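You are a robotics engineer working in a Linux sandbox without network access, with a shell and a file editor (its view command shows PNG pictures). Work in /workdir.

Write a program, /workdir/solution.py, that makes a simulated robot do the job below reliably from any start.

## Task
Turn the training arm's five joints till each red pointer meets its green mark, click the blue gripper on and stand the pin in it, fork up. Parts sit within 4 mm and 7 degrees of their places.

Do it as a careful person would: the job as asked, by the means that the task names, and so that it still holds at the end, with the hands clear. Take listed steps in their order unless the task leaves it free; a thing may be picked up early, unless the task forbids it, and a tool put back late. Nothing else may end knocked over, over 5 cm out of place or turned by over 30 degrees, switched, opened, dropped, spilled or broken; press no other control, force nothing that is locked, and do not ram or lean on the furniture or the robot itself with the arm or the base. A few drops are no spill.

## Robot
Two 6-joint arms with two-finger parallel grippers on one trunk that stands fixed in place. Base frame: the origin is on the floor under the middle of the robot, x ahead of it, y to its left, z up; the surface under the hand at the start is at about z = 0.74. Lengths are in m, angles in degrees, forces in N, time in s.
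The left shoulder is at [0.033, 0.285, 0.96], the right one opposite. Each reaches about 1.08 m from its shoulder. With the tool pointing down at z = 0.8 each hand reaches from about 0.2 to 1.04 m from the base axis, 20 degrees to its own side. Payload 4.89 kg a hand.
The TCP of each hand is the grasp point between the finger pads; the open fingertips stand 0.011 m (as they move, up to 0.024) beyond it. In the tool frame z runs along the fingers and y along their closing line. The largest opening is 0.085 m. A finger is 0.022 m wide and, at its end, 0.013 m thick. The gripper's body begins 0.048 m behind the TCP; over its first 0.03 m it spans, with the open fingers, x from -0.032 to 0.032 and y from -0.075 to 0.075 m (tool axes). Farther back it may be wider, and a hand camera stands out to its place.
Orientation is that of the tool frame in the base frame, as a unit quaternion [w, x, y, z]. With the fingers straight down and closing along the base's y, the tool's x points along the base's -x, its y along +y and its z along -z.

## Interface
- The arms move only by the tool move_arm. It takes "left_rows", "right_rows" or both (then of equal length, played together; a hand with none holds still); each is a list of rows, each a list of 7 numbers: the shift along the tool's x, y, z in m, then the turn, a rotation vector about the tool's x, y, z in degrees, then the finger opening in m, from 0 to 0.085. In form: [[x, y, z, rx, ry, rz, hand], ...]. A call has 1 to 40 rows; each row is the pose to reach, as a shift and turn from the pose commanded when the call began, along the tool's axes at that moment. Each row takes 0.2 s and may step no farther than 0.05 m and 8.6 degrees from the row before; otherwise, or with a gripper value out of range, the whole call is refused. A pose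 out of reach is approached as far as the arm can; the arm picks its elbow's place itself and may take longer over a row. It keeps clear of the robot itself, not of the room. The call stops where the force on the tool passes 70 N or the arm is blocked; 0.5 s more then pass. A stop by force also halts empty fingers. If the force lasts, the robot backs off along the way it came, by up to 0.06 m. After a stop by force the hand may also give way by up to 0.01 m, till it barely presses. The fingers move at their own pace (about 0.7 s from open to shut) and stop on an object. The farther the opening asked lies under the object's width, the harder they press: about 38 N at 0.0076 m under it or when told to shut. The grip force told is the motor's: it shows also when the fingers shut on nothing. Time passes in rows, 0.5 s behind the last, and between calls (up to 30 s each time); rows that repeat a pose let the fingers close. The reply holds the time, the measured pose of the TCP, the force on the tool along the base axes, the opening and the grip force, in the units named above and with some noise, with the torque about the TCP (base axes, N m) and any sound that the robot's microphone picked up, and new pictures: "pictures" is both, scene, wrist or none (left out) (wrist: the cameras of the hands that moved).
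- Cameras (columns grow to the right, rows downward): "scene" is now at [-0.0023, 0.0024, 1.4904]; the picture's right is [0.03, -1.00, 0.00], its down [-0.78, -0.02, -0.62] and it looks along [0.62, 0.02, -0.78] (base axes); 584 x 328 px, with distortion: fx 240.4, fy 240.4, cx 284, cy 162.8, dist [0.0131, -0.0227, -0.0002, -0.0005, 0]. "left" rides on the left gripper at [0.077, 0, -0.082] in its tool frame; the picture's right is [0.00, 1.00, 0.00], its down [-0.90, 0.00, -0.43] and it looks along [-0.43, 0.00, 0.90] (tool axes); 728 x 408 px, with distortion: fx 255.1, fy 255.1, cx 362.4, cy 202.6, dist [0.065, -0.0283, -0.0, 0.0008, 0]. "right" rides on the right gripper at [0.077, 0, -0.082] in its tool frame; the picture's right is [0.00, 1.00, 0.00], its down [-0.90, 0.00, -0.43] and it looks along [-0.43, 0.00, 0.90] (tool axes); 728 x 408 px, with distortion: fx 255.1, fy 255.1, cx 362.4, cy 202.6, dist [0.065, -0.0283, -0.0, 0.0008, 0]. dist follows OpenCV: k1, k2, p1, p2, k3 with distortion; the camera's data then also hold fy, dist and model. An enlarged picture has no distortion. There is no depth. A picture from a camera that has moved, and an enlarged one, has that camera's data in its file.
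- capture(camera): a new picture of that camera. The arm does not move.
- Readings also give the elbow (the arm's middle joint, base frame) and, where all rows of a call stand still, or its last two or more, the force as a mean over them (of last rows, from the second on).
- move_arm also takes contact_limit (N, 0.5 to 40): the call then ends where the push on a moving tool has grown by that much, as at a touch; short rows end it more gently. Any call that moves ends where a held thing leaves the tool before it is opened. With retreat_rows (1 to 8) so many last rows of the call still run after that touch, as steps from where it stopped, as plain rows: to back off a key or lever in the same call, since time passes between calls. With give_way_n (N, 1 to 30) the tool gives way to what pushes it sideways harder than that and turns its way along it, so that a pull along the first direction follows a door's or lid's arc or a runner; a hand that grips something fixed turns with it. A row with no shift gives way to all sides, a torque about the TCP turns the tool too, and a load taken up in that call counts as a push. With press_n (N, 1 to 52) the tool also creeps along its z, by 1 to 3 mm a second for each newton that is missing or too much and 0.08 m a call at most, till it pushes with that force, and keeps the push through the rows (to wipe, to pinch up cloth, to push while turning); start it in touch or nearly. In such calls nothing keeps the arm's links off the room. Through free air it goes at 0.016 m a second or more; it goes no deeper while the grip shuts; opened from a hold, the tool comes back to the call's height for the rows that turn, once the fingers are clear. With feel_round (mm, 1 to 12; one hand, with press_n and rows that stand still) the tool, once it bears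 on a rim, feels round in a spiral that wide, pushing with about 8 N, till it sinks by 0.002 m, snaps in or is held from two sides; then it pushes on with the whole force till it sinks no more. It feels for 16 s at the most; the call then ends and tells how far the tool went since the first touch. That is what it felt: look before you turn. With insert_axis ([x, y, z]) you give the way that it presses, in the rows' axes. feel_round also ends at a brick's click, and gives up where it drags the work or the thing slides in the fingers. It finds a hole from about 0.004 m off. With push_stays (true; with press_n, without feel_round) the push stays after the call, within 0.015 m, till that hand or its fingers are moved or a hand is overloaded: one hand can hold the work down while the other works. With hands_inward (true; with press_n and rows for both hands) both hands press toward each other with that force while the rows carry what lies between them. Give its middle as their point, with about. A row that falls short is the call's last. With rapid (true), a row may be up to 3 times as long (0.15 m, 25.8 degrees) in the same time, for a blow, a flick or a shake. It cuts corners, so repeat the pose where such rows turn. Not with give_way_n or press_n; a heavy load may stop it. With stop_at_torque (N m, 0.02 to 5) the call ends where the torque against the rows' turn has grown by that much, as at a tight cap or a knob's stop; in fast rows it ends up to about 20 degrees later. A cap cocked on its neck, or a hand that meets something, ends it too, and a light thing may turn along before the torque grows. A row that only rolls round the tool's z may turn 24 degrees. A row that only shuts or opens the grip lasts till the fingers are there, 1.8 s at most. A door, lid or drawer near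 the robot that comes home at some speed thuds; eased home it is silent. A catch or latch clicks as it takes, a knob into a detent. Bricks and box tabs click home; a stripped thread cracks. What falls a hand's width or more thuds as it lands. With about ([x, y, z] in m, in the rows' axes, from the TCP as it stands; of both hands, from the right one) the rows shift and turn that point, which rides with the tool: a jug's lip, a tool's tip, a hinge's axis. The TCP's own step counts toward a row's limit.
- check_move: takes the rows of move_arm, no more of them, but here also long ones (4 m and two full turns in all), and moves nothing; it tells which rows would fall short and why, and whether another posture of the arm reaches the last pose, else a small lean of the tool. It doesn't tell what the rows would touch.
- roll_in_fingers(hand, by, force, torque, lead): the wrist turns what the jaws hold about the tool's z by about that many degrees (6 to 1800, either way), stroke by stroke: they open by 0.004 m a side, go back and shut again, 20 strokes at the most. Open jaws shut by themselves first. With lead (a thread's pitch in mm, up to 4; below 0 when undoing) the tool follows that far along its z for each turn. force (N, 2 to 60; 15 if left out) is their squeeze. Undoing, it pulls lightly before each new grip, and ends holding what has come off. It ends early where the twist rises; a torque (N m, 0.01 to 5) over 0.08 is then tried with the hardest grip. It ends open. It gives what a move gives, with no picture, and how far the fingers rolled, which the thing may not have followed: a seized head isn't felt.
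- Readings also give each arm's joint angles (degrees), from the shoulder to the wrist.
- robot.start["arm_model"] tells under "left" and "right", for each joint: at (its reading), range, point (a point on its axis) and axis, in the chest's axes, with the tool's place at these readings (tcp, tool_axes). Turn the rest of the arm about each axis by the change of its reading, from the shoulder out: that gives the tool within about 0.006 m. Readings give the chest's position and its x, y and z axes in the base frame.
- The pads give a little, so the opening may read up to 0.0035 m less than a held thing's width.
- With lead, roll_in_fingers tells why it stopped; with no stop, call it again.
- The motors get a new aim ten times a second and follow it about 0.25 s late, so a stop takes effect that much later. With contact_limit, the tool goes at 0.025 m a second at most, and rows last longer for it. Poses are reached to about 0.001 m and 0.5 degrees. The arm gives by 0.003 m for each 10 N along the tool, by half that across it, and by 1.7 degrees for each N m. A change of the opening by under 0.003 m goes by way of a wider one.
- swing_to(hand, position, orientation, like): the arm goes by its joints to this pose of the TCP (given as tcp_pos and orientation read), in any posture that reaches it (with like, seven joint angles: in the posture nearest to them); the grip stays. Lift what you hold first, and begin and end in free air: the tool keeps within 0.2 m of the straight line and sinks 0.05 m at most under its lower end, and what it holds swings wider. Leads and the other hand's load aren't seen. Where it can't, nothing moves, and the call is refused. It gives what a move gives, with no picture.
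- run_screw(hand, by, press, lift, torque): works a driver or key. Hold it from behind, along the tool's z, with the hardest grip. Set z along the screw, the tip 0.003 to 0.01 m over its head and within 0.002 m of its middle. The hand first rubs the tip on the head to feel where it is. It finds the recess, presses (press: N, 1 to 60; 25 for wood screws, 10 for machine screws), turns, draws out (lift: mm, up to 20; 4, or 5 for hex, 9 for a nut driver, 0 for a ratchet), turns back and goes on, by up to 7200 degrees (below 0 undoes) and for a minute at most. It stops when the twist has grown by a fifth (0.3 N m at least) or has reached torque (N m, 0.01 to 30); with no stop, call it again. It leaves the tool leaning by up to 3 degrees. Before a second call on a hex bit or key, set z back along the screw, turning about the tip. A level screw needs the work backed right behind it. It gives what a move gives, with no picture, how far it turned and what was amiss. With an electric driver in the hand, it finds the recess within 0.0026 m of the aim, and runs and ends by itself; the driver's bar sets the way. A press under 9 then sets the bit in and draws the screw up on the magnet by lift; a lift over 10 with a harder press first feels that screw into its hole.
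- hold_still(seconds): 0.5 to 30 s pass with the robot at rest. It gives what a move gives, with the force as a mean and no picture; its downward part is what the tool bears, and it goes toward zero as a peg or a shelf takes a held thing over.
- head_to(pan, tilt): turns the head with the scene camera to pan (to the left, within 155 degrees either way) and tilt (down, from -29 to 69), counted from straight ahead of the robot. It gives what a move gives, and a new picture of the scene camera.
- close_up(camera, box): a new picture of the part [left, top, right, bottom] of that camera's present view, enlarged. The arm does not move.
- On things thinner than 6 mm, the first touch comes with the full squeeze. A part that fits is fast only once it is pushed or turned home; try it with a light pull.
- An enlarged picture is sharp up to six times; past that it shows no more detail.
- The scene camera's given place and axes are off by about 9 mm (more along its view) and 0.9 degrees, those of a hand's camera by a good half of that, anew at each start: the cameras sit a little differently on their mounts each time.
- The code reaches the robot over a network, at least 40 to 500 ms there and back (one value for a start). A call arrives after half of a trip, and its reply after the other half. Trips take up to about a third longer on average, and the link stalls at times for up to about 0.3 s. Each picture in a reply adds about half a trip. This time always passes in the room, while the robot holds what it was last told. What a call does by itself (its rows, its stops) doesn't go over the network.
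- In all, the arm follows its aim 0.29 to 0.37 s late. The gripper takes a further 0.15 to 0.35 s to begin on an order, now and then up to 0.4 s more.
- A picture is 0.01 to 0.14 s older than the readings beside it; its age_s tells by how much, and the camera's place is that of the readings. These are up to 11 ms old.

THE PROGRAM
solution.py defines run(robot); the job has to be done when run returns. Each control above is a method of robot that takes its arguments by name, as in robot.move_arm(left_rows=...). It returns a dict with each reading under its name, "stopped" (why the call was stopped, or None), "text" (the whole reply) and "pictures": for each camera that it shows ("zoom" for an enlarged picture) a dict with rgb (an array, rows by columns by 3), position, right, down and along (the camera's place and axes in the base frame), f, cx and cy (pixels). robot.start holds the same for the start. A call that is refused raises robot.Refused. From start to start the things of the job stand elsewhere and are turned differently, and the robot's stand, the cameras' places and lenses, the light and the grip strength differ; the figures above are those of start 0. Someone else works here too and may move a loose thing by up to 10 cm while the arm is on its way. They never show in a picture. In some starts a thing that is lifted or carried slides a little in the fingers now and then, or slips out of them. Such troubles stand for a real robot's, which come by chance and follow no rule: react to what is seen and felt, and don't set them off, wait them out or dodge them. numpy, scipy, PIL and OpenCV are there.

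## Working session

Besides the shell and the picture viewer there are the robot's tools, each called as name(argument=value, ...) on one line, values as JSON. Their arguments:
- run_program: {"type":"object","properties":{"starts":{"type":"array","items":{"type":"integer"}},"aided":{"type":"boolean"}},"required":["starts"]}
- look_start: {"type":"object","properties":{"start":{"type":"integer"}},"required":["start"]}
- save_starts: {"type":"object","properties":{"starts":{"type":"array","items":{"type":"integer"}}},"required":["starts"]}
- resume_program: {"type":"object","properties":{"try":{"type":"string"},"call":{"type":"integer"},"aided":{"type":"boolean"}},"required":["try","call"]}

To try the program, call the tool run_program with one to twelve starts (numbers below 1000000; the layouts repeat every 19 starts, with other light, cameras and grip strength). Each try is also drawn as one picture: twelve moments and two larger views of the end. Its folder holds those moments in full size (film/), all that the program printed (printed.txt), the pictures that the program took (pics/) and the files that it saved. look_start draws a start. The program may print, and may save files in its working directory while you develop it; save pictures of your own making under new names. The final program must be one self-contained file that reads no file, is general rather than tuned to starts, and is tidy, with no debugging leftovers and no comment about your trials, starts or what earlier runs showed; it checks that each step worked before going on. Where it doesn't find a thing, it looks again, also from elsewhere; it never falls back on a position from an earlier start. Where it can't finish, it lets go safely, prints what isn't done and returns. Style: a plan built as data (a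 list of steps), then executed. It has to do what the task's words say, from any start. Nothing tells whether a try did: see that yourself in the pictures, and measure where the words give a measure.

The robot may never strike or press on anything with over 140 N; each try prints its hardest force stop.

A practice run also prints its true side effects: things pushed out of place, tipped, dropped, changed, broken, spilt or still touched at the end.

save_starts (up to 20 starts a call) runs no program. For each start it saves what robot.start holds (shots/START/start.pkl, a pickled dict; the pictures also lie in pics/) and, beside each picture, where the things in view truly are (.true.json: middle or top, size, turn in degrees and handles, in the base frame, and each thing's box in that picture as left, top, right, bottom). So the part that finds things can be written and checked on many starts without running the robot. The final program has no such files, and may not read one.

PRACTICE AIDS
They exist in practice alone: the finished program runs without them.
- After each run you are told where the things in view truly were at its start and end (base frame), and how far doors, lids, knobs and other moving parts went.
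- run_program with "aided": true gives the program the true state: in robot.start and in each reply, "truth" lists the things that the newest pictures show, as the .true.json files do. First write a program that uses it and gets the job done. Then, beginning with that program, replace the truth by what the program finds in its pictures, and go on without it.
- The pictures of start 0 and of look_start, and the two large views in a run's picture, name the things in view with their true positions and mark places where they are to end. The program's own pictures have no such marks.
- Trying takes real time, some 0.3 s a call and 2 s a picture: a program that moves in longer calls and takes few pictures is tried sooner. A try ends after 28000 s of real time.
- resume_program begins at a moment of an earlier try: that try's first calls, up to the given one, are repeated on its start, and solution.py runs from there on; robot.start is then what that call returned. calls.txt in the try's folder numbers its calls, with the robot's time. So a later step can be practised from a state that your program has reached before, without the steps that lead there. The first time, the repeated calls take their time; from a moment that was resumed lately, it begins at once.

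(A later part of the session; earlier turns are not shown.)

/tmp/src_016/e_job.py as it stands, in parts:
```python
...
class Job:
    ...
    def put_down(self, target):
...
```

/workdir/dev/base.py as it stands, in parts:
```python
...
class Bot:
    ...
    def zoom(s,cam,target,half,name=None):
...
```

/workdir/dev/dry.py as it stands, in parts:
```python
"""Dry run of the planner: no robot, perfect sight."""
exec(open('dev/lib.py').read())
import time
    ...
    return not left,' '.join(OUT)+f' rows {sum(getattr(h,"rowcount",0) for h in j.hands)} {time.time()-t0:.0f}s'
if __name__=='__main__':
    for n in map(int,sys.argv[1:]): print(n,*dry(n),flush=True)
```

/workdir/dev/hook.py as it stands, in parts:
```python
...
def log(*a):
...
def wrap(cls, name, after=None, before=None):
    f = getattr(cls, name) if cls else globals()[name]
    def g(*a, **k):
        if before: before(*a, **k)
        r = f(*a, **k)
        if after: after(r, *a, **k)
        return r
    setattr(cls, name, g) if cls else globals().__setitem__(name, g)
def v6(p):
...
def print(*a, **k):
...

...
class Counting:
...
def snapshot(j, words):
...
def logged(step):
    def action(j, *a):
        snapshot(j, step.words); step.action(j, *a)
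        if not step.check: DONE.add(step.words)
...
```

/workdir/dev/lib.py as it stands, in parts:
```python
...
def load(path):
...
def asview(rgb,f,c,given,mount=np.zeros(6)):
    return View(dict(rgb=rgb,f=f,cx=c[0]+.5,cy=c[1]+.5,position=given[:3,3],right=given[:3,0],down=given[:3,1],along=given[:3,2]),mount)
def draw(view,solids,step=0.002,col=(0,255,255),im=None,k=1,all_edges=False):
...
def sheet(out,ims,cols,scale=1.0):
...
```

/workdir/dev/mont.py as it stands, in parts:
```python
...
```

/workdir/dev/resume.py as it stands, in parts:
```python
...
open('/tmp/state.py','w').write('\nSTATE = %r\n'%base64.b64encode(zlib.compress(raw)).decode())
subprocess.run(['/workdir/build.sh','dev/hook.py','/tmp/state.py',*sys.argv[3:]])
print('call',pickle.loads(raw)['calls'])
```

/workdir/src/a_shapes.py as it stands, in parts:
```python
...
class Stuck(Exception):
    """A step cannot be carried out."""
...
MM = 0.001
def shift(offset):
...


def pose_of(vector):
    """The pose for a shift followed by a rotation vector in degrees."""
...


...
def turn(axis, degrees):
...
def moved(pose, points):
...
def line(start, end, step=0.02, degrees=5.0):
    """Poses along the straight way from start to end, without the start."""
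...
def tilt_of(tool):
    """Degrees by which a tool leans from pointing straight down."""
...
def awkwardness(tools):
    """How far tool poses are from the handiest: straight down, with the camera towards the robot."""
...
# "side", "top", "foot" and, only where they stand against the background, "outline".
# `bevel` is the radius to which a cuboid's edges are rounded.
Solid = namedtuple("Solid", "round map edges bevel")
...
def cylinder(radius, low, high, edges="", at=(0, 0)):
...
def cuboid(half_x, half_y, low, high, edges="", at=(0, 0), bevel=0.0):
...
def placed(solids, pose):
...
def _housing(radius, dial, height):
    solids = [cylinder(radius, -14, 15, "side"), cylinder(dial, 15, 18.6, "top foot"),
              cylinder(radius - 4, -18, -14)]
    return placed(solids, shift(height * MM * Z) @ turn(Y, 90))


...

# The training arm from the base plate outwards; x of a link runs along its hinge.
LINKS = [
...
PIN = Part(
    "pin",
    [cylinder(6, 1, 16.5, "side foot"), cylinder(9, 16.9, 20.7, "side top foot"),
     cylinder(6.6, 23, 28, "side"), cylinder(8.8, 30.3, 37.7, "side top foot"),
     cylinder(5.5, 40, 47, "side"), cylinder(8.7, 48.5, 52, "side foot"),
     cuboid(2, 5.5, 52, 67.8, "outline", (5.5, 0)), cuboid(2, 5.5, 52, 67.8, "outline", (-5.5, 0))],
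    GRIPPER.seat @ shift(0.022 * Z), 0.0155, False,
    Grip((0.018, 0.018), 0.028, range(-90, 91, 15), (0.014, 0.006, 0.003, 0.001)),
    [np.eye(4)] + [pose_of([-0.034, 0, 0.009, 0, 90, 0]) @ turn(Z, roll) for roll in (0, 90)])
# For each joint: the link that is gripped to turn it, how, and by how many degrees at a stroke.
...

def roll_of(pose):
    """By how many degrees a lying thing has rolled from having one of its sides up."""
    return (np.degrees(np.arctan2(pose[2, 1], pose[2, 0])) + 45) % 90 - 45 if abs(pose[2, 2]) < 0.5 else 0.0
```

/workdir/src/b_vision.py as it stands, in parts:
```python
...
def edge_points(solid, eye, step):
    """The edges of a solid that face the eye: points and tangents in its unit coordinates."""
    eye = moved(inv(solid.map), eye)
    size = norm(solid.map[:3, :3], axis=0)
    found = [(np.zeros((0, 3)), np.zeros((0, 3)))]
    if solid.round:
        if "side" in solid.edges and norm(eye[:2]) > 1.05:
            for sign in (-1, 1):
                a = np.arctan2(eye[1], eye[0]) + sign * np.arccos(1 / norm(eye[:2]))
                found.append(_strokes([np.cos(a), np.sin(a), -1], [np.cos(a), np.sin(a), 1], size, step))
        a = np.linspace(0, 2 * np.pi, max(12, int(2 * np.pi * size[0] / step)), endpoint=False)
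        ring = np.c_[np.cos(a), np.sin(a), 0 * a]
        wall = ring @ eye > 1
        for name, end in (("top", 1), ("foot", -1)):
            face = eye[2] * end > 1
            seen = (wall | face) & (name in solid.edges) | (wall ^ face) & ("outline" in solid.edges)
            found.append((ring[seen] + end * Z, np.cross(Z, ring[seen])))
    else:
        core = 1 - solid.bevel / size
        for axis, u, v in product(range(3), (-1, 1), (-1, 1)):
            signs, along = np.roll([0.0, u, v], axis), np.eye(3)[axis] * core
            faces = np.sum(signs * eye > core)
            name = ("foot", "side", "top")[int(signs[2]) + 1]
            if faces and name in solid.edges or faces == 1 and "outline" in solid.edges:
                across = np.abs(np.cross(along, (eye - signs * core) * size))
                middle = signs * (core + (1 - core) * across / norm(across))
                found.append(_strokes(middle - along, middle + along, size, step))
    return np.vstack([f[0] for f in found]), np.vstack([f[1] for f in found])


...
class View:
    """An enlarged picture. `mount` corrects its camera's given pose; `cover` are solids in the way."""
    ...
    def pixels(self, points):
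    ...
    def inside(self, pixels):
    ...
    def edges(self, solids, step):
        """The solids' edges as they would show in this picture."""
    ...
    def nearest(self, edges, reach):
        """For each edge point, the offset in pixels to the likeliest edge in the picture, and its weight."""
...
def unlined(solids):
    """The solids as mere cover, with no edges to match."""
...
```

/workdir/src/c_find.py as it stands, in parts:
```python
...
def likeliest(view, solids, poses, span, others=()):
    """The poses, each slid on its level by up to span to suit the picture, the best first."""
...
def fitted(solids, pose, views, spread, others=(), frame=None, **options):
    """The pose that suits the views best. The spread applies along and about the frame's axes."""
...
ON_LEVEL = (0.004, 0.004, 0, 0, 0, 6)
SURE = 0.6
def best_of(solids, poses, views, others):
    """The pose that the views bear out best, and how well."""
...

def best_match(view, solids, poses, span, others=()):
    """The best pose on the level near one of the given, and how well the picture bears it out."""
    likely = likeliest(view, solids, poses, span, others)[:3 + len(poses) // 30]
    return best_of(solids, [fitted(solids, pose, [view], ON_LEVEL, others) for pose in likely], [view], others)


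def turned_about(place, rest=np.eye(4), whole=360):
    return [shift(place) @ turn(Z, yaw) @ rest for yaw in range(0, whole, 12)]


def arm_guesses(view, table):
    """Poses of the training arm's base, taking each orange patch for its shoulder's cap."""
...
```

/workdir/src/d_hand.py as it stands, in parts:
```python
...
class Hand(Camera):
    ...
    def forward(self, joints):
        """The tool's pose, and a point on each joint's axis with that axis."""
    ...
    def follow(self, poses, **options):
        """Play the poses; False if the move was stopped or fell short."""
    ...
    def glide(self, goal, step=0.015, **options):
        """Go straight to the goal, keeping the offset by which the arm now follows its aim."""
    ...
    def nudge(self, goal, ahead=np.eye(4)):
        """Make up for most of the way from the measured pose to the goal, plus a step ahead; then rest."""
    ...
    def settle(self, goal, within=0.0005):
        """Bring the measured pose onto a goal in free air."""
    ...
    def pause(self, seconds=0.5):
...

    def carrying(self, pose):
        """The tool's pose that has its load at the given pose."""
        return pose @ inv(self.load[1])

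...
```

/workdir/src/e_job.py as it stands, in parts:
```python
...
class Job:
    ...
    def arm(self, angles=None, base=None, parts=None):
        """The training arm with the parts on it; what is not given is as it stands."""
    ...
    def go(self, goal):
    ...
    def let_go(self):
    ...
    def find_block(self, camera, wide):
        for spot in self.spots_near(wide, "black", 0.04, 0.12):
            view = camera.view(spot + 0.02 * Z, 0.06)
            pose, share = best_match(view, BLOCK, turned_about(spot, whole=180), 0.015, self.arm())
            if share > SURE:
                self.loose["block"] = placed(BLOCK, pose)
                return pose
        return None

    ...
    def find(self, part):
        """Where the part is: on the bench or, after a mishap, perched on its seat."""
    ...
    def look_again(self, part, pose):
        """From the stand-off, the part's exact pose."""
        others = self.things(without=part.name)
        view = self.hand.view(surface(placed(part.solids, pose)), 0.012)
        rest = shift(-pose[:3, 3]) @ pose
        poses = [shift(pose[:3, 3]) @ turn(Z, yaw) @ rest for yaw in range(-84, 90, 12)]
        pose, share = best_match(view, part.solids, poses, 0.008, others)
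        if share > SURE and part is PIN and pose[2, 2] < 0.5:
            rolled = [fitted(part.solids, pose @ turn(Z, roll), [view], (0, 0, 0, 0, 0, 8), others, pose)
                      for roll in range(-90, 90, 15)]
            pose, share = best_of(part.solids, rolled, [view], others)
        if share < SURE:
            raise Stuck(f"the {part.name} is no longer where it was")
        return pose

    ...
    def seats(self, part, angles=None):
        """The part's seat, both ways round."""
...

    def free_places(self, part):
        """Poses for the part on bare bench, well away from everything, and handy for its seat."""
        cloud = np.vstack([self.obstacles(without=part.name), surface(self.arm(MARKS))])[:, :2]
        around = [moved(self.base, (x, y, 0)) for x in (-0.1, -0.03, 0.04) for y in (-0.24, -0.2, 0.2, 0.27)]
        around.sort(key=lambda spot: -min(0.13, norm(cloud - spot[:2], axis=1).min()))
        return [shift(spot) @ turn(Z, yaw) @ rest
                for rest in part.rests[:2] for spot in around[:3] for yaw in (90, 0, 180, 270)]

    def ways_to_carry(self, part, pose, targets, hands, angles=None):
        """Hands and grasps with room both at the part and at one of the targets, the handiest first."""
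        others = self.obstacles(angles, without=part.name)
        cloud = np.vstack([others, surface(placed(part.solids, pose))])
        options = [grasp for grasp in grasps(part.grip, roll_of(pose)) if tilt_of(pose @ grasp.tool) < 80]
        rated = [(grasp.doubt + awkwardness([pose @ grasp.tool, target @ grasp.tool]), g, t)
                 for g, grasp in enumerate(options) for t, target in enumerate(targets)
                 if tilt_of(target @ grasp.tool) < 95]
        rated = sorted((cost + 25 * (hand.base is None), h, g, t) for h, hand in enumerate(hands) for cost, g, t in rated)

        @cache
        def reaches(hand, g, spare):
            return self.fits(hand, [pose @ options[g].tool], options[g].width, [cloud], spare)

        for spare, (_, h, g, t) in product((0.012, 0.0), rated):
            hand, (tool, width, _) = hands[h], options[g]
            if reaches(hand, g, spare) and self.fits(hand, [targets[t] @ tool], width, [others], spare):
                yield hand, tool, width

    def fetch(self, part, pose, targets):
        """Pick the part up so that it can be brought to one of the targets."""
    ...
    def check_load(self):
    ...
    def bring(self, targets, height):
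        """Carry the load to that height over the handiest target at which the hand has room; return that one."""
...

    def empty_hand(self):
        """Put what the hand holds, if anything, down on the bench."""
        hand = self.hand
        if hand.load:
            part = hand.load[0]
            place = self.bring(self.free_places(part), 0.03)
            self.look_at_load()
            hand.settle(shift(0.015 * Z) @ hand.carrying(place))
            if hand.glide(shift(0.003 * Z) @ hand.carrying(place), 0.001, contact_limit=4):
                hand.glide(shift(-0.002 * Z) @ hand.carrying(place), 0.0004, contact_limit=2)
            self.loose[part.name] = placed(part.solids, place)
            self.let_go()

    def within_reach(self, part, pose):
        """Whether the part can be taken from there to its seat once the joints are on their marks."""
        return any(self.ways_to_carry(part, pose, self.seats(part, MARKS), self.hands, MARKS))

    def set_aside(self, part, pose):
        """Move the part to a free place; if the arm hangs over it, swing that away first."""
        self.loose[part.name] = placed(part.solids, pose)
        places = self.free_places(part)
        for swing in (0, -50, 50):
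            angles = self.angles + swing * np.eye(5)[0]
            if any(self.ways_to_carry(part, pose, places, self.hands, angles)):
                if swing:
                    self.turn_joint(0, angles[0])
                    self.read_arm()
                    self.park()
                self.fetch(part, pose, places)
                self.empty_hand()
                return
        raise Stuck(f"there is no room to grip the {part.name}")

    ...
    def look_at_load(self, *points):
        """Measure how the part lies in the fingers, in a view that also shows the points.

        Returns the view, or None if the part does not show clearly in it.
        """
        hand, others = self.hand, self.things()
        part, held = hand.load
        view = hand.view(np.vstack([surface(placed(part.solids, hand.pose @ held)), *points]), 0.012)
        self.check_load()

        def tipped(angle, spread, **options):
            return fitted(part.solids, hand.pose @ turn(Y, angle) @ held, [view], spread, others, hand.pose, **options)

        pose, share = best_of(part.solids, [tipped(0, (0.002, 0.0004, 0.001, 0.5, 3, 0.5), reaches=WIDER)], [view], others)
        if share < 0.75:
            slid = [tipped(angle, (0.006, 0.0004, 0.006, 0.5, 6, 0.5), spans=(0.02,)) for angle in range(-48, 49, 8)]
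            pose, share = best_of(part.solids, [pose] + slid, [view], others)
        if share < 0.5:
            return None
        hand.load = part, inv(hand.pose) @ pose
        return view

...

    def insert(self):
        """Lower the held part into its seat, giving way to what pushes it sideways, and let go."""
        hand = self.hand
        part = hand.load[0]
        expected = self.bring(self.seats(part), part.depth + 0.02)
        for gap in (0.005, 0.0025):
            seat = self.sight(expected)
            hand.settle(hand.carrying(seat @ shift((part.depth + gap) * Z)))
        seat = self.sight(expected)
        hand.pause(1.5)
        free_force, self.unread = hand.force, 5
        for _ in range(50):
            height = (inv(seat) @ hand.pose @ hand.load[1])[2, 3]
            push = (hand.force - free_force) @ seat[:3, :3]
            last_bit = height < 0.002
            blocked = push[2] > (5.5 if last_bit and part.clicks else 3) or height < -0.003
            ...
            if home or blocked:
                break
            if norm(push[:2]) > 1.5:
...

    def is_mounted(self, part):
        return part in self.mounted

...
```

```bash
cd /workdir; sed -n '/click the blue/,$p' runs/018_start5/log.txt | cut -c1-150 | head -175 | awk '/^   at/{printf "%s;", substr($0,7); next}{print ""; printf "%s", $0}' | sed 's/  */ /g'
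```

```text
== 17 click the blue gripper on t 414.2 cpu 32 call 203
match 3 15 [300.76 32.36 739.62 0. 0. 110.22] 0.35 4
match 3 15 [ 232.39 -391.56 739.62 0. 0. 132.54] 0.20 5
match 3 15 [216.74 217.77 739.62 0. 0. 96.23] 0.11 6
match 5 15 [ 413.1 -235.76 739.62 0. 0. -4.22] 0.85 7
match 5 15 [ 412.73 -236.96 739.62 0. 0. -4.13] 0.92 8
grip right tilt 45 w 0.042 0.0418 F [ 0.5 -0.1 0. ] [-23. 21. 149. 151. 48. 64.]
sight held [ 0.13 -0.04 0.64 -0.05 2.01 -0.07] support 0.87 w 0.0418 9
 seat [ 0.14 0.54 -0. ][-0.1 -0.1 14. ] F [-0.6 -0.3 -1.4];
sight held [-0.74 0.25 0.73 -0.14 0.87 0.08] support 0.81 w 0.0418 10
 seat [ 0.29 0.45 -0. ][ 0. -0.5 11. ] F [ 0.5 0.5 -0.9];
sight held [ 0.47 -0.05 0.13 0.02 0.82 -0.02] support 0.76 w 0.0418 11
 seat [ 0.11 0.34 -0. ][-0.1 -0.1 10.1] F [-0.9 0. -1.5];[-0.1 -0.3 9.9] F [-0.9 -0.3 -0.1];[ 0. -0.2 8.8] F [ 1. -0.3 -0.6];[-0.1 -0.2 8. ] F [-0.5 -0.6 2.6];[0. 0.3 7.8] F [ 0.7 -0.9 2.9];[0. 1. 6.5] F [-3.9 0.2 3.4];
PRINT While trying to click the blue gripper on: the blue gripper did not go home.
 RECOVER 0
== 18 read the joints t 535.4 cpu 54 call 263
== 19 click the blue gripper on t 542.6 cpu 56 call 268[-0.5 0.8 29.2] F [-0.4 0.4 -0.5];
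sight held [ 0.28 0.2 0.62 -0.16 -7.15 -0.01] support 0.89 w 0.0418 12
PRINT While trying to click the blue gripper on: the blue gripper slid in the fingers.
 RECOVER 1
== 20 read the joints t 560.9 cpu 61 call 274
== 21 click the blue gripper on t 567.3 cpu 63 call 279[-1.4 0.8 29.5] F [-0.7 1.1 -0.6];
sight held [ 0.09 -0.01 -0.12 0.06 -0.19 -0.1 ] support 0.87 w 0.0418 13
 seat [ 0.14 0.61 -0. ][ 0.2 -0.3 14. ] F [ 0. 1. -0.3];
sight held [ 0.26 -0.05 0.06 0.07 0.12 -0.09] support 0.84 w 0.0418 14
 seat [ 0.2 0.63 -0. ][ 0.2 0.2 11.8] F [-0.5 -0.2 -1.1];
sight held [ 0.21 -0.01 -0.03 0.01 -0.01 -0.06] support 0.83 w 0.0418 15
 seat [ 0.03 0.64 -0. ][ 0.1 -0.1 11. ] F [-0.4 -0.3 -0.6];[ 0.4 -0.1 10.4] F [-0.7 -0.1 -0.1];[-0.5 0.2 9.4] F [-0.5 0.3 -0.9];[-0.5 0.3 8.3] F [ 0.4 1.3 -1.2];[ 0.5 -0.5 7.1] F [ 0.3 -0.8 -0.5];[0. 0.3 6. ] F [ 0. 0.4 -0.8];[0. 0.3 4.7] F [-0.8 -0.6 -0.5];[-0.1 0.3 4.5] F [-0.7 0.6 -0.4];[-0.3 -0. 3.6] F [-1. 0. 0.];[-0.4 -0.2 2.5] F [ 0. 0.7 -0.2];[-0.2 0. 1.5] F [ 0.2 -0.1 -0.9];[-0.1 -0. 1.3] F [-0.5 -0.1 -0.5];[ 0.5 -0.1 0.1] F [ 0.3 -1.4 0. ];[-0.2 -0. 0.1] F [-0.1 1.5 0.1];
 heard ['heard: snap'][-0.4 -0. -0.8] F [-2.1 0.2 -0.7] snap;
== 22 read the joints t 632.4 cpu 65 call 311
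near seat blue gripper [-0.43 0.68 -0.69 1.1 0.04 0.13]
near seat blue gripper [-0.43 0.68 -0.69 1.1 0.04 0.13]
== 23 stand the pin in the gripper t 641.3 cpu 68 call 317
match 3 15 [300.45 32.21 739.62 0. 0. 109.62] 0.35 16
match 3 15 [ 232.89 -391.76 739.62 0. 0. 132.44] 0.20 17
match 3 15 [216.5 219.37 739.62 0. 0. 96.13] 0.12 18
match 3 15 [303.84 33.48 739.62 0. 0. 115.76] 0.92 19
match 8 15 [304.07 33.58 743.62 0. 0. 136.82] 0.71 20
match 8 15 [303.06 33.6 743.62 0. 0. 139.16] 0.85 21
grip right tilt 30 w 0.018 0.0178 F [-0.1 0.1 0.6] [ 47. 34. 96. 100. 91. -2.]
sight held [ 0.8 0.46 0.27 0.05 -2.67 0.08] support 0.81 w 0.0178 22
 seat [ 0.28 0.83 -0. ][ 0.3 -0.5 20.5] F [ 0.4 0.2 -0.8];
sight held [ 0.3 -0.39 0.07 0.11 -0.34 -0.03] support 0.86 w 0.0178 23
 seat [ 0.11 -0.59 0. ][-0.2 0.7 17.8] F [-0.6 0.1 -0.8];
sight held [ 0.05 0.12 0.02 -0.01 0.06 -0. ] support 0.81 w 0.0178 24
 seat [ 0.05 0.68 -0. ][-0.6 -0.2 16.7] F [ 0.1 0.4 -0.5];[-0.3 -0.1 15.5] F [-0.5 0.1 -0.9];[-0.4 -0.1 14.5] F [ 0.4 -1.1 -0.9];[ 0.7 0.2 14. ] F [-0.2 -0.5 -1.1];[-0.3 -0.1 13.2] F [ 0.5 -0.4 -0.7];[-0.3 -0.8 12.4] F [ 1.3 -0.6 1.1];[-0.3 -0.9 12. ] F [ 2. -0.5 4.2];
PRINT While trying to stand the pin in the gripper: the pin did not go home.
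 RECOVER 0
== 24 read the joints t 758.9 cpu 87 call 371
near seat blue gripper [-0.25 0.51 -0.61 1.1 0.06 0.03]
near seat blue gripper [-0.25 0.51 -0.61 1.1 0.06 0.03]
== 25 stand the pin in the gripper t 765.9 cpu 90 call 376[-1.7 0.3 34.9] F [-0.2 -0.1 -0.7];
sight held [-0.2 0.07 -0.02 -0.03 0.06 -0.04] support 0.82 w 0.0178 25
 seat [ 0.12 0.49 -0. ][ 0.3 0.1 20.8] F [-0.7 0.5 -0.4];
sight held [-0.08 -0.08 -0.01 0.01 -0.05 -0.05] support 0.85 w 0.0178 26
 seat [ 0.33 -0.26 0. ][ 0.9 0.2 18.5] F [ 0.5 -0.5 -0.6];
sight held [ 0.3 0.04 0.11 -0. -0.05 -0.03] support 0.82 w 0.0178 27
 seat [0.16 0.22 0. ][-0.1 0.8 17.1] F [0.7 0. 0. ];[-1. -0.4 16.1] F [-0.5 -0.1 -0.6];[ 0.5 -0.3 15.1] F [-0.7 0.4 -0.9];[ 0.3 -0.2 13.7] F [-0.5 -1.1 -1.5];[-0.1 0.5 13.2] F [ 2.3 -0.1 1.6];
PRINT While trying to stand the pin in the gripper: the pin did not go home.
 RECOVER 1
== 26 read the joints t 820.4 cpu 93 call 402
near seat blue gripper [-0.21 0.54 -0.45 1.1 0.12 0.06]
near seat blue gripper [-0.21 0.54 -0.45 1.1 0.12 0.06]
== 27 stand the pin in the gripper t 827.6 cpu 96 call 407[-1.4 0.9 35.6] F [-0.1 0.1 0.2];
sight held [-0.87 -0.13 -0.97 -0.03 -8.31 -0.04] support 0.83 w 0.0178 28
PRINT While trying to stand the pin in the gripper: the pin slid in the fingers.
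 RECOVER 2
== 28 read the joints t 846.4 cpu 101 call 413
near seat blue gripper [-0.19 0.58 -0.61 1.11 0.05 -0.04]
near seat blue gripper [-0.19 0.58 -0.61 1.11 0.05 -0.04]
== 29 stand the pin in the gripper t 852.6 cpu 104 call 418[ 222.7 -94.4 -188.7] F [ 0.2 0.8 -0.9];
sight held [-0.06 0.11 -0.07 0.03 0.12 -0.04] support 0.85 w 0.0178 29
 STOPPED stopped in row 10 (right hand): the force on the tool changed by as much as was asked; the commanded pose now lies on the row's line, as fa
match 3 15 [303.54 33.33 739.62 0. 0. 115.76] 0.96 30
match 8 15 [290.34 29.84 743.62 0. 0. 166.97] 0.16 31
match 8 15 [301.87 3.64 743.62 0. 0. 156.29] 0.19 32
match 8 15 [277.69 55.43 743.62 0. 0. 168.1 ] 0.18 33
match 8 90 [416.12 161.55 748.62 69.09 69.59 69.59] 0.78 34
PRINT While trying to stand the pin in the gripper: there is no room to grip the pin.
 RECOVER 3
== 30 read the joints t 1040.4 cpu 157 call 576
near seat blue gripper [-0.24 0.67 -0.57 1.08 0.02 -0.04]
near seat blue gripper [-0.24 0.67 -0.57 1.08 0.02 -0.04]
== 31 stand the pin in the gripper t 1046.5 cpu 160 call 581
match 3 15 [303.54 33.33 739.62 0. 0. 115.76] 0.96 35
match 8 15 [290.37 29.88 743.62 0. 0. 166.93] 0.15 36
match 8 15 [301.89 3.64 743.62 0. 0. 156.3 ] 0.19 37
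match 8 15 [277.64 55.42 743.62 0. 0. 168.06] 0.19 38
match 8 90 [416.07 161.52 748.62 69.1 69.56 69.56] 0.80 39
PRINT While trying to stand the pin in the gripper: there is no room to grip the pin.
 RECOVER 4
== 32 read the joints t 1198.0 cpu 212 call 725
near seat blue gripper [-0.2 0.82 -0.66 1.08 0.03 -0.03]
near seat blue gripper [-0.2 0.82 -0.66 1.08 0.03 -0.03]
== 33 stand the pin in the gripper t 1204.0 cpu 215 call 730
match 3 15 [303.54 33.33 739.62 0. 0. 115.76] 0.96 40
match 8 15 [290.39 29.88 743.62 0. 0. 166.99] 0.15 41
match 8 15 [301.87 3.65 743.62 0. 0. 156.29] 0.19 42
match 8 15 [277.7 55.44 743.62 0. 0. 168.14] 0.18 43
match 8 90 [416.1 161.4 748.62 69.11 69.55 69.55] 0.77 44
PRINT While trying to stand the pin in the gripper: there is no room to grip the pin.
 RECOVER 5
== 34 read the joints t 1347.4 cpu 258 call 874
near seat blue gripper [-0.3 0.66 -0.47 1.09 0.1 -0.01]
near seat blue gripper [-0.3 0.66 -0.47 1.09 0.1 -0.01]
== 35 stand the pin in the gripper t 1353.9 cpu 261 call 879
match 3 15 [303.54 33.33 739.62 0. 0. 115.76] 0.96 45
match 8 15 [290.37 29.87 743.62 0. 0. 166.89] 0.15 46
match 8 15 [301.91 3.65 743.62 0. 0. 156.42] 0.19 47
match 8 15 [277.65 55.41 743.62 0. 0. 168.06] 0.18 48
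match 8 90 [416.01 161.61 748.62 69.08 69.59 69.59] 0.80 49
PRINT While trying to stand the pin in the gripper: there is no room to grip the pin.
 RECOVER 6
== 36 read the joints t 1494.0 cpu 302 call 1023
near seat blue gripper [-0.15 0.43 -0.28 1.12 0.11 0.28]
near seat blue gripper [-0.15 0.43 -0.28 1.12 0.11 0.28]
== 37 stand the pin in the gripper t 1499.9 cpu 304 call 1028
match 3 15 [303.54 33.33 739.62 0. 0. 115.76] 0.95 50
match 8 15 [290.36 29.87 743.62 0. 0. 166.88] 0.15 51
match 8 15 [301.86 3.64 743.62 0. 0. 156.27] 0.19 52
match 8 15 [277.7 55.44 743.62 0. 0. 168.15] 0.18 53
match 8 90 [415.96 161.28 748.62 69.09 69.58 69.58] 0.76 54
PRINT While trying to stand the pin in the gripper: there is no room to grip the pin.
 RECOVER 7
== 38 read the joints t 1642.3 cpu 346 call 1172
near seat blue gripper [-0.27 0.57 -0.44 1.04 0.06 0.04]
near seat blue gripper [-0.27 0.57 -0.44 1.04 0.06 0.04]
== 39 stand the pin in the gripper t 1648.4 cpu 349 call 1177
match 3 15 [303.54 33.34 739.62 0. 0. 115.77] 0.95 55
```

```bash
cd /workdir; r=runs/018_start4; q=runs/018_start5; python3 dev/mont.py /tmp/a.png 3 -s0.72 $r/ov_018.jpg $r/ov_019.jpg $r/ov_031.jpg $q/ov_009.jpg $q/ov_011.jpg $q/ov_012.jpg $q/ov_022.jpg $q/ov_027.jpg $q/ov_028.jpg
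```

```text
(no output)
```

View /tmp/a.png

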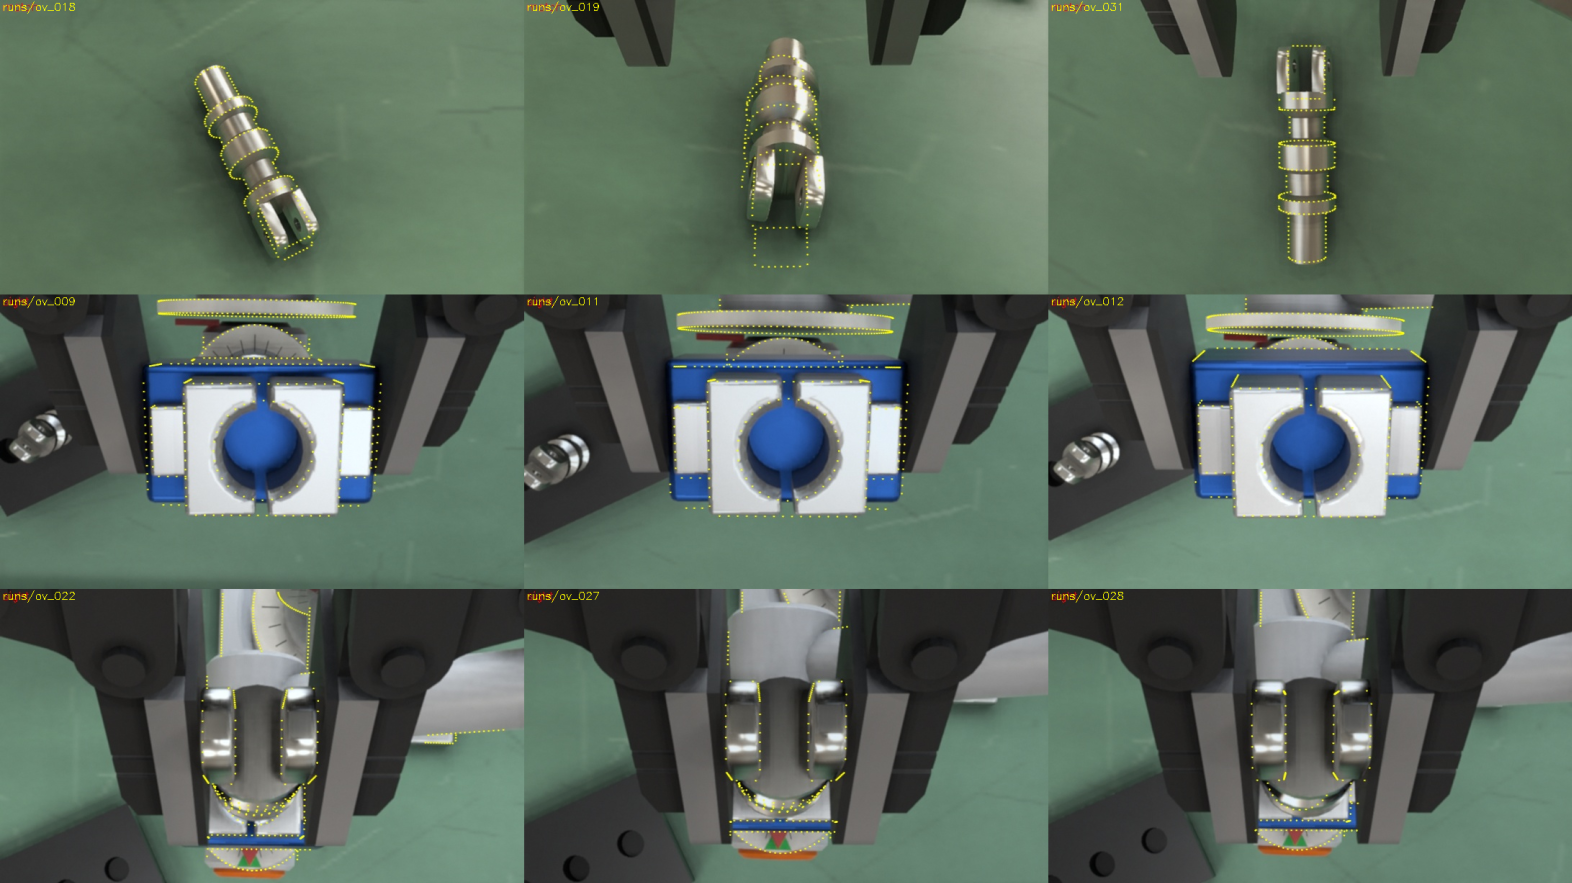

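```bash
cd /workdir; cat > dev/pins.py <<'EOF'
exec(open('dev/lib.py').read())
import re
def zooms(run): return sorted(glob.glob(f'runs/{run}/pics/*zoom.png'),key=lambda f:int(f.split('/')[-1].split('_')[0]))
def mounts(run):
    L=open(f'runs/{run}/log.txt').read()
    return {h:np.array(m.split(),float)*[.001,.001,.001,1,1,1] for h,m in re.findall(r'calibrated (\w+) \[.*?\] \[.*?\] \[(.*?)\]',L)}
def lying(run,hand,pose):
    out=[]
    for f in zooms(run):
        p=json.load(open(f.replace('.png','.json')))
        mid=moved(pose,(0,0,.034)); d=mid-p['position']
        if norm(d)<0.3 and p['f']>600:
            v=View(load(f),mounts(run)[hand])
            if v.inside(v.pixels(mid)) and not any(norm(v.pose[:3,3]-w.pose[:3,3])<0.02 for w in out): out.append(v)
    return out
A=pose_of([.65216,-.17108,.74734,112.84,26.06,-112.84]); B=pose_of([.41612,.16155,.74862,69.09,69.59,69.59])
VA=lying('018_start4','left',A); VB=lying('018_start5','right',B)
def crop(v,im,pose,k,h=190):
    p=(v.pixels(moved(pose,(0,0,.04)))*k).astype(int); im=cv2.copyMakeBorder(im,h,h,h,h,0); return im[p[1]:p[1]+2*h,p[0]:p[0]+2*h]
if __name__=='__main__':
    print(len(VA),len(VB))
    sheet('/tmp/a.png',[crop(v,cv2.resize(v.rgb[...,::-1],None,fx=1.3,fy=1.3,interpolation=cv2.INTER_CUBIC),P,1.3) for vs,P in((VA,A),(VB,B)) for v in vs][:8],4)
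EOF
python3 dev/pins.py
```

```text
4 2
```

View /tmp/a.png

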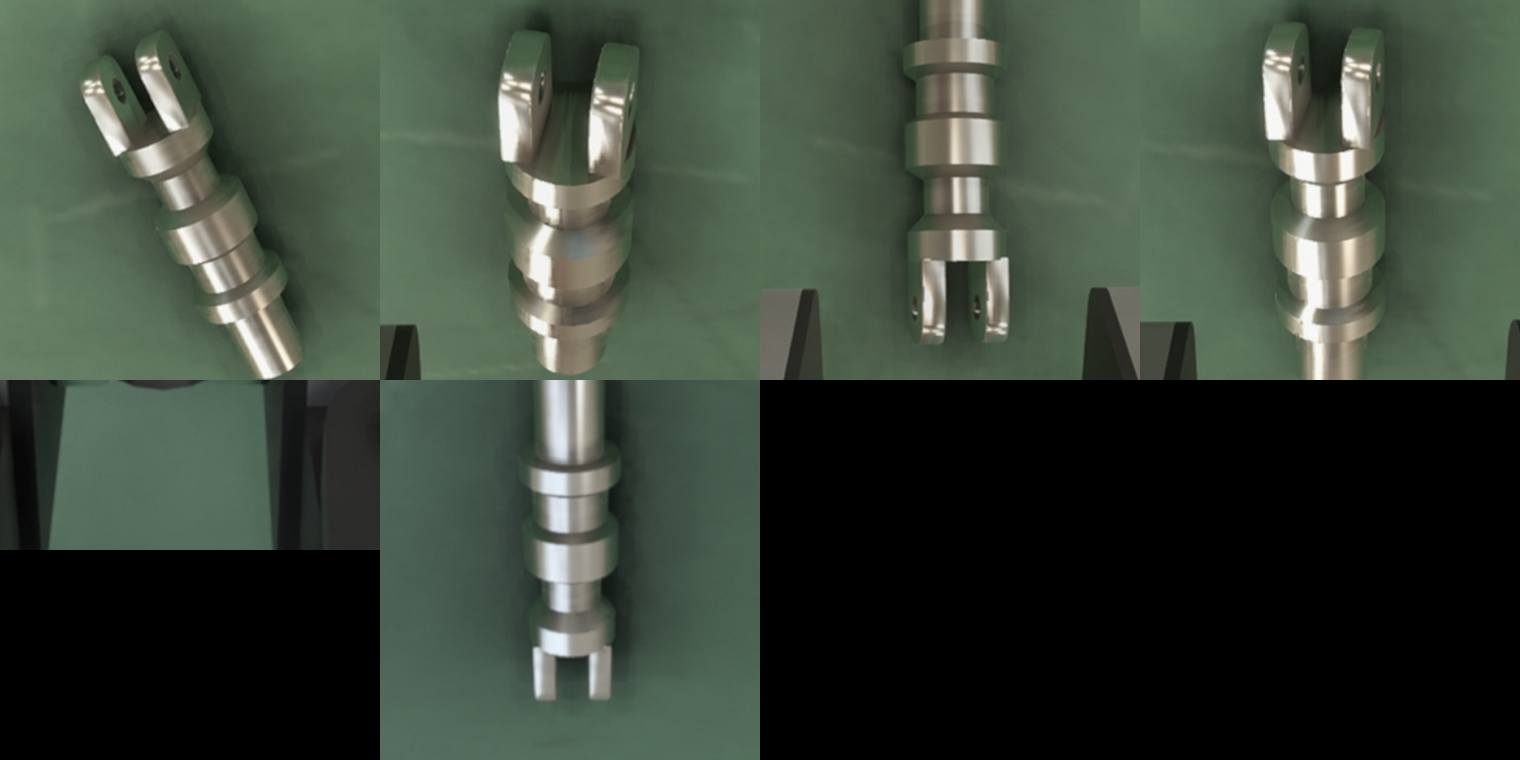

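```bash
cd /workdir; python3 - <<'EOF'
p='src/b_vision.py'; s=open(p).read()
a='''            found.append((ring[seen] + end * Z, np.cross(Z, ring[seen])))
'''
s=s.replace(a,a+'''        if "arch" in solid.edges:
            found = [(points[points[:, 0] < 0], tangents[points[:, 0] < 0]) for points, tangents in found]
''')
open(p,'w').write(s)
EOF
cat > /tmp/pf.py <<'EOF'
__name__='x'
exec(open('dev/pins.py').read())
def prong(x,c):
    r=5.5+c[0]; zc=62.3+c[1]; t=2+c[2]; x=x*(5.5+c[3])
    return [cuboid(t,r,52,zc,"side",(x,0))]+placed([cylinder(r,x-t,x+t,"side top foot arch"),cylinder(2+c[4],x-t,x+t,"top foot")],shift(zc*MM*Z)@turn(Y,90))
def pin(c): return PIN.solids[:6]+prong(1,c)+prong(-1,c)
def rollfit(S,P,vs):
    P=fitted(S[:6],P,vs,ON_LEVEL)
    c=[fitted(S,P@turn(Z,r),vs,(0,0,0,0,0,8),(),P) for r in range(-90,90,15)]
    return best_of(S,c,vs,())
c=np.zeros(5)
def ang(P): return np.degrees(np.arctan2(P[2,1],P[2,0]))%180
for name,S in (('old',PIN.solids),('new',pin(c))):
    for P,vs in ((A,VA),(B,VB[1:])):
        print(name,[(round(ang(q)),round(s,2)) for q,s in (rollfit(S,P,[v]) for v in vs)])
PA=rollfit(pin(c),A,VA)[0]; PB=rollfit(pin(c),B,VB[1:])[0]
data=[(fitted(pin(c),PA,[v],(.0005,.0005,.0005,.5,.5,.5)),v) for v in VA]+[(PB,VB[1])]
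def cost(c):
    tot=0;n=0
    for P,v in data:
        e=v.edges(placed(pin(c)[6:]+unlined(pin(c)[:6]),P),0.0007)
        o,w=v.nearest(e,0.001); d=o/e.scale*1000
        tot+=np.sum(np.where(w>0,np.minimum(d*d,0.4),0.4)); n+=len(d)
    return tot/n
from scipy.optimize import minimize
r=minimize(cost,c,method='Powell',options=dict(xtol=0.05,ftol=1e-3),bounds=[(-1.,1.)]*5); print(r.x,r.fun,cost(c))
sheet('/tmp/a.png',[crop(v,draw(v,placed(pin(r.x),P),0.001,k=1.5),P,1.5,200) for P,v in data[:4]],4)
EOF
OMP_NUM_THREADS=1 python3 /tmp/pf.py
```

```text
old [(103, np.float64(0.75)), (102, np.float64(0.76)), (176, np.float64(0.61)), (100, np.float64(0.76))]
old [(91, np.float64(0.78))]
new [(103, np.float64(0.82)), (104, np.float64(0.76)), (104, np.float64(0.69)), (101, np.float64(0.77))]
new [(94, np.float64(0.82))]
[ 0.008  0.086  0.021  0.048 -0.718] 0.061657899189600185 0.0738800520325163
```

```bash
cd /workdir; cat > dev/ed.py <<'EOF'
class Ed:
    def __init__(s,p): s.p='/workdir/'+p; s.s=open(s.p).read()
    def rep(s,a,b):
        assert s.s.count(a)==1,(s.s.count(a),a); s.s=s.s.replace(a,b); s.save()
    def between(s,a,b,new):
        assert s.s.count(a)==1,(s.s.count(a),a); i=s.s.index(a); j=s.s.index(b,i+1); s.s=s.s[:i]+new+s.s[j:]; s.save()
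    def save(s): open(s.p,'w').write(s.s)
EOF
python3 - <<'EOF'
exec(open('/workdir/dev/ed.py').read())
e=Ed('src/a_shapes.py')
e.rep('''# `bevel` is the radius''','''# "arch" keeps only those on a cylinder's -x half. `bevel` is the radius''')
e.rep('''# The training arm from the base plate''','''def _prong(x):
    plate = [cylinder(5.5, x - 2, x + 2, "side top foot arch"), cylinder(1.4, x - 2, x + 2, "top foot")]
    return [cuboid(2, 5.5, 52, 62.4, "side", (x, 0))] + placed(plate, shift(0.0624 * Z) @ turn(Y, 90))


# The training arm from the base plate''')
e.rep('''cylinder(8.7, 48.5, 52, "side foot"),
     cuboid(2, 5.5, 52, 67.8, "outline", (5.5, 0)), cuboid(2, 5.5, 52, 67.8, "outline", (-5.5, 0))],''','''cylinder(8.7, 48.5, 52, "side foot")] + _prong(5.5) + _prong(-5.5),''')
e.rep('''[np.eye(4)] + [pose_of([-0.034, 0, 0.009, 0, 90, 0]) @ turn(Z, roll) for roll in (0, 90)])''','''[np.eye(4), pose_of([-0.034, 0, 0.009, 0, 90, 0]) @ turn(Z, 90)])''')
e=Ed('src/c_find.py')
e.between('def best_match(','def turned_about','''def best_match(view, solids, poses, span, others=()):
    """The best pose on the level near one of the given, and how well the picture bears it out."""
    likely = likeliest(view, solids, poses, span, others)[:3 + len(poses) // 20]
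    poses = [fitted(solids, pose, [view], ON_LEVEL, others) for pose in likely]
    if solids is PIN.solids:
        poses += [fitted(solids, pose @ turn(Z, roll), [view], (0, 0, 0, 0, 0, 15), others, pose)
                  for pose in poses if is_lying(pose) for roll in range(-90, 90, 30)]
    return best_of(solids, poses, [view], others)


''')
e=Ed('src/a_shapes.py')
e.rep('''def roll_of(pose):''','''def is_lying(pose):
    return abs(pose[2, 2]) < 0.5


def roll_of(pose):''')
e.rep("if abs(pose[2, 2]) < 0.5 else 0.0","if is_lying(pose) else 0.0")
e=Ed('src/d_hand.py')
e.rep('''    def carrying(self, pose):''','''    def blindness(self, hold):
        """By how many degrees the camera looks too nearly along the axis of a thing held like this."""
        sight = moved(hold, self.eye[:3, 3]) - hold[:3, 3]
        return max(0.0, 40 - np.degrees(np.arccos(abs(sight[2]) / norm(sight))))

    def carrying(self, pose):''')
e=Ed('src/e_job.py')
e.rep("turned_about(spot, whole=180), 0.015, self.arm())","turned_about(spot, whole=180), 0.024, self.arm())")
e.between("        rest = shift(-pose[:3, 3]) @ pose\n","        if share < SURE:\n            raise Stuck(f\"the {part.name} is no longer",'''        around = turned_about(pose[:3, 3], shift(-pose[:3, 3]) @ pose)
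        matches = [best_match(view, part.solids, [pose], 0.003, others),
                   best_match(view, part.solids, around[-7:] + around[:8], 0.01, others)]
        pose, share = max(matches, key=lambda match: match[1])
''')
e.rep('''        rated = [(grasp.doubt + awkwardness([pose @ grasp.tool, target @ grasp.tool]), g, t)
                 for g, grasp in enumerate(options) for t, target in enumerate(targets)
                 if tilt_of(target @ grasp.tool) < 95]
''','''        rated = [(doubt + 1.5 * self.hand.blindness(tool) + awkwardness([pose @ tool, target @ tool]), g, t)
                 for g, (tool, _, doubt) in enumerate(options) for t, target in enumerate(targets)
                 if tilt_of(target @ tool) < 95]
''')
e.rep('''    def free_places(self, part):
        """Poses for the part on bare bench,''','''    def free_places(self, part, rests):
        """Poses for the part on bare bench,''')
e.rep("for rest in part.rests[:2] for spot","for rest in rests for spot")
e.rep("self.bring(self.free_places(part), 0.03)","self.bring(self.free_places(part, part.rests[:2]), 0.03)")
e.between("        places = self.free_places(part)\n","            if any(self.ways_to_carry(part, pose, places",'''        for rest, swing in product(part.rests[:2], (0, -50, 50)):
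            places, angles = self.free_places(part, [rest]), self.angles + swing * np.eye(5)[0]
''')
e.rep("self.fetch(part, pose, places)\n                self.empty_hand()","self.fetch(part, pose, places)\n                self.put_down(places)")
e.between("    def empty_hand(self):","    def within_reach",'''    def put_down(self, places):
        hand, part = self.hand, self.hand.load[0]
        place = self.bring(places, 0.03)
        self.look_at_load()
        hand.settle(shift(0.015 * Z) @ hand.carrying(place))
        if hand.glide(shift(0.003 * Z) @ hand.carrying(place), 0.001, contact_limit=4):
            hand.glide(shift(-0.002 * Z) @ hand.carrying(place), 0.0004, contact_limit=2)
        self.loose[part.name] = placed(part.solids, place)
        self.let_go()

    def empty_hand(self):
        if self.hand.load:
            part = self.hand.load[0]
            self.put_down(self.free_places(part, part.rests[:2]))

''')
e.between("        pose, share = best_of(part.solids, [tipped(0,","        if share < 0.5:\n            return None",'''        pose, share = best_of(part.solids, [tipped(0, (0.0007, 0.0004, 0.0004, 0.3, 0.1, 0.3))], [view], others)
        if share < 0.8:
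            slid = [tipped(angle, (0.004, 0.0004, 0.004, 0.5, 5, 0.5), spans=(0.016,)) for angle in range(-48, 49, 8)]
            slid, better = best_of(part.solids, slid, [view], others)
            if better > share + 0.08:
                pose, share = slid, better
''')
e.between("    def insert(self):","    def is_mounted",'''    def feel_home(self, seat):
        """Lower the held part in small steps, following where the seat's rim pushes it; whether it went home."""
        hand, part, bumps = self.hand, self.hand.load[0], 0
        hand.pause(1.5)
        free_force = hand.force
        for _ in range(70):
            height = (inv(seat) @ hand.pose @ hand.load[1])[2, 3]
            push = (hand.force - free_force) @ seat[:3, :3]
            last_bit = height < 0.002
            bumped = push[2] > (5.5 if last_bit and part.clicks else 2.8)
            if "snap" in hand.sounds if part.clicks else height < 0.0003 or bumped and last_bit:
                return True
            bumps += bumped
            if bumps > 5 or height < -0.003:
                break
            if norm(push[:2]) > (0.8 if bumped else 1.5):
                seat = seat @ shift(np.clip(0.00025 * push, -0.0007, 0.0007) * (1, 1, 0))
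            step = 0.0008 if bumped else -0.0005 if last_bit else -0.001
            hand.nudge(hand.carrying(seat @ shift(height * Z)), shift(step * seat[:3, 2]))
            self.check_load()
        hand.follow(line(hand.aim, shift((part.depth + 0.01 - height) * seat[:3, 2]) @ hand.aim, 0.002))
        return False

    def insert(self):
        """Bring the held part over its seat, aim it by sight, lower it home and let go."""
        hand, part = self.hand, self.hand.load[0]
        expected = self.bring(self.seats(part), part.depth + 0.02)
        for gap in (0.006, 0.003):
            seat = self.sight(expected)
            hand.settle(hand.carrying(seat @ shift((part.depth + gap) * Z)))
        self.unread = 5
        if not self.feel_home(self.sight(expected)):
            raise Stuck(f"the {part.name} did not go home")
        self.let_go()
        self.mounted.append(part)

''')
e=Ed('dev/hook.py')
e.rep("snapshot(j, step.words); step.action(j, *a)","snapshot(j, step.words); getattr(j, step.action.__name__)(*a)")
e.rep("    setattr(cls, name, g) if cls","    g.__name__ = name\n    setattr(cls, name, g) if cls")
EOF
cat > dev/lg.sh <<'EOF'
#!/bin/sh
# lg.sh run from-pattern lines : compact log
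sed -n "/$2/,\$p" /workdir/runs/$1/log.txt | cut -c1-${4:-150} | grep -v '^near seat\|^match 3' | head -${3:-60} | awk '/^   at/{printf "%s;", substr($0,7); next}{print ""; printf "%s", $0}' | sed 's/  */ /g; s/\[ /[/g; s/ \]/]/g'; echo
EOF
chmod +x dev/lg.sh; dev/lg.sh 018_start1 'click the blue' 24
cat > /tmp/exp.py <<'EOF'

def EXPERIMENT(j, robot):
    global VERBOSE
    VERBOSE = True
    wrap(Hand, 'allowed', lambda r, h, stops: log(h.name, r, h.joints.round(), *[s.round() for s in stops[-1:]], v6(h.forward(stops[-1])[0])[:3].round()))
    pose = j.find(PIN)
    j.loose[PIN.name] = placed(PIN.solids, pose)
    log('SEAT', j.within_reach(PIN, pose))
    for rest in PIN.rests: log('ASIDE', any(j.ways_to_carry(PIN, pose, j.free_places(PIN, [rest]), j.hands)))
    return True
EOF
python3 dev/resume.py 018_start5 31 /tmp/exp.py
```

```text
== 17 click the blue gripper on t 297.5 cpu 29 call 184
match 5 15 [490.18 71.57 739.5 0. 0. 151.21] 0.72 3
match 5 15 [489.06 70.78 739.5 0. 0. 151.04] 0.92 4
grip right tilt 15 w 0.042 0.0419 F [-1.7 1.3 0.5] [39. 44. 84. 114. 96. 159.]
sight held [0.4 -0.18 -0.58 -0.05 0.05 0.05] support 0.91 w 0.0419 5
 seat [-0.41 -0.26 -0.03][0.1 -0.2 13.8] F [-0.3 -0.6 -0.7];
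sight held [-0.13 0.12 -0.04 -0.05 -0.08 -0.02] support 0.90 w 0.0419 6
 seat [-0.23 -0.08 -0.02][-0.9 -0.6 11.1] F [-0.7 -0.4 -0.1];
sight held [-0.01 -0.21 -0.24 0.01 -0.23 -0.03] support 0.91 w 0.0419 7
 seat [-0.6 -0.23 -0.03][0.5 0.8 11.2] F [0.4 0.3 -1.];[0.3 -0.2 10.3] F [-0.1 0.7 0.1];[0.1 0.1 7.7] F [0.6 -0.3 -0.6];[0.1 0.1 7.7] F [-0.4 -0.2 -0.9];[0.6 0.5 6.8] F [1.1 -0.7 -0.2];[-0.6 0.1 7.1] F [2.6 -0.6 0.2];[0.3 0.7 6.] F [3.2 0.4 2.6];
PRINT While trying to click the blue gripper on: the blue gripper did not go home.
 RECOVER 0
== 18 read the joints t 382.0 cpu 41 call 234
== 19 click the blue gripper on t 385.2 cpu 42 call 239[0.3 0.4 28.9] F [-0.9 -0.1 -1.3];
1653 solution.py
call 581
```

resume_program(try="018_start5", call=581, aided=true)

```text
start 5: the program ran to its end; ended at 1127 s after 82 calls; force stops 0; side effects: none; picture: runs/019_start5/film.png
truly, at the start (base frame, m): sample clevis pin middle [0.303, 0.033, 0.778], turned -40.0 degrees; blue gripper middle [0.413, -0.237, 0.759], turned -4.0 degrees; training arm forearm middle [0.477, 0.028, 0.908], turned to -60.0 degrees (shut -60.0, open 0.0); training arm wrist middle [0.49, 0.096, 0.875], turned to 120.0 degrees (shut 120.0, open 0.0); training arm flange middle [0.517, 0.122, 0.854], turned to 90.0 degrees (shut 90.0, open 0.0); leaflet middle [0.642, -0.393, 0.873], turned -103.0 degrees; training arm upper link middle [0.447, -0.059, 0.888], turned to 60.0 degrees (shut 60.0, open 0.0); training arm turret middle [0.454, -0.109, 0.807], turned to -45.0 degrees (shut -45.0, open 0.0); black pin block middle [0.303, 0.033, 0.749], turned -64.0 degrees
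truly, at the end (base frame, m): sample clevis pin middle [0.448, 0.163, 0.749], turned -89.0 degrees; blue gripper middle [0.335, -0.065, 0.955], turned 91.0 degrees; black pin block middle [0.303, 0.033, 0.749], turned -64.0 degrees; training arm wrist middle [0.335, -0.066, 0.886], turned to -0.1 degrees (shut 120.0, open 0.0); training arm flange middle [0.335, -0.065, 0.928], turned to 0.2 degrees (shut 90.0, open 0.0); training arm turret middle [0.454, -0.11, 0.807], turned to -0.3 degrees (shut -45.0, open 0.0); training arm forearm middle [0.374, -0.116, 0.908], turned to 0.5 degrees (shut -60.0, open 0.0); training arm upper link middle [0.414, -0.14, 0.888], turned to 0.0 degrees (shut 60.0, open 0.0)
truly, parts that move: training arm forearm turns from -60 (shut) to 0 (open) degrees: -60 at the start, -60 to 0.5 on the way, 0.5 at the end; training arm wrist turns from 120 (shut) to 0 (open) degrees: 120 at the start, -0.1 to 120.2 on the way, -0.1 at the end; training arm flange turns from 90 (shut) to 0 (open) degrees: 90 at the start, -0.5 to 90.4 on the way, 0.2 at the end; training arm upper link turns from 60 (shut) to 0 (open) degrees: 60 at the start, -0.1 to 60.3 on the way, 0 at the end; training arm turret turns from -45 (shut) to 0 (open) degrees: -45 at the start, -45 to 0.9 on the way, -0.3 at the end
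```

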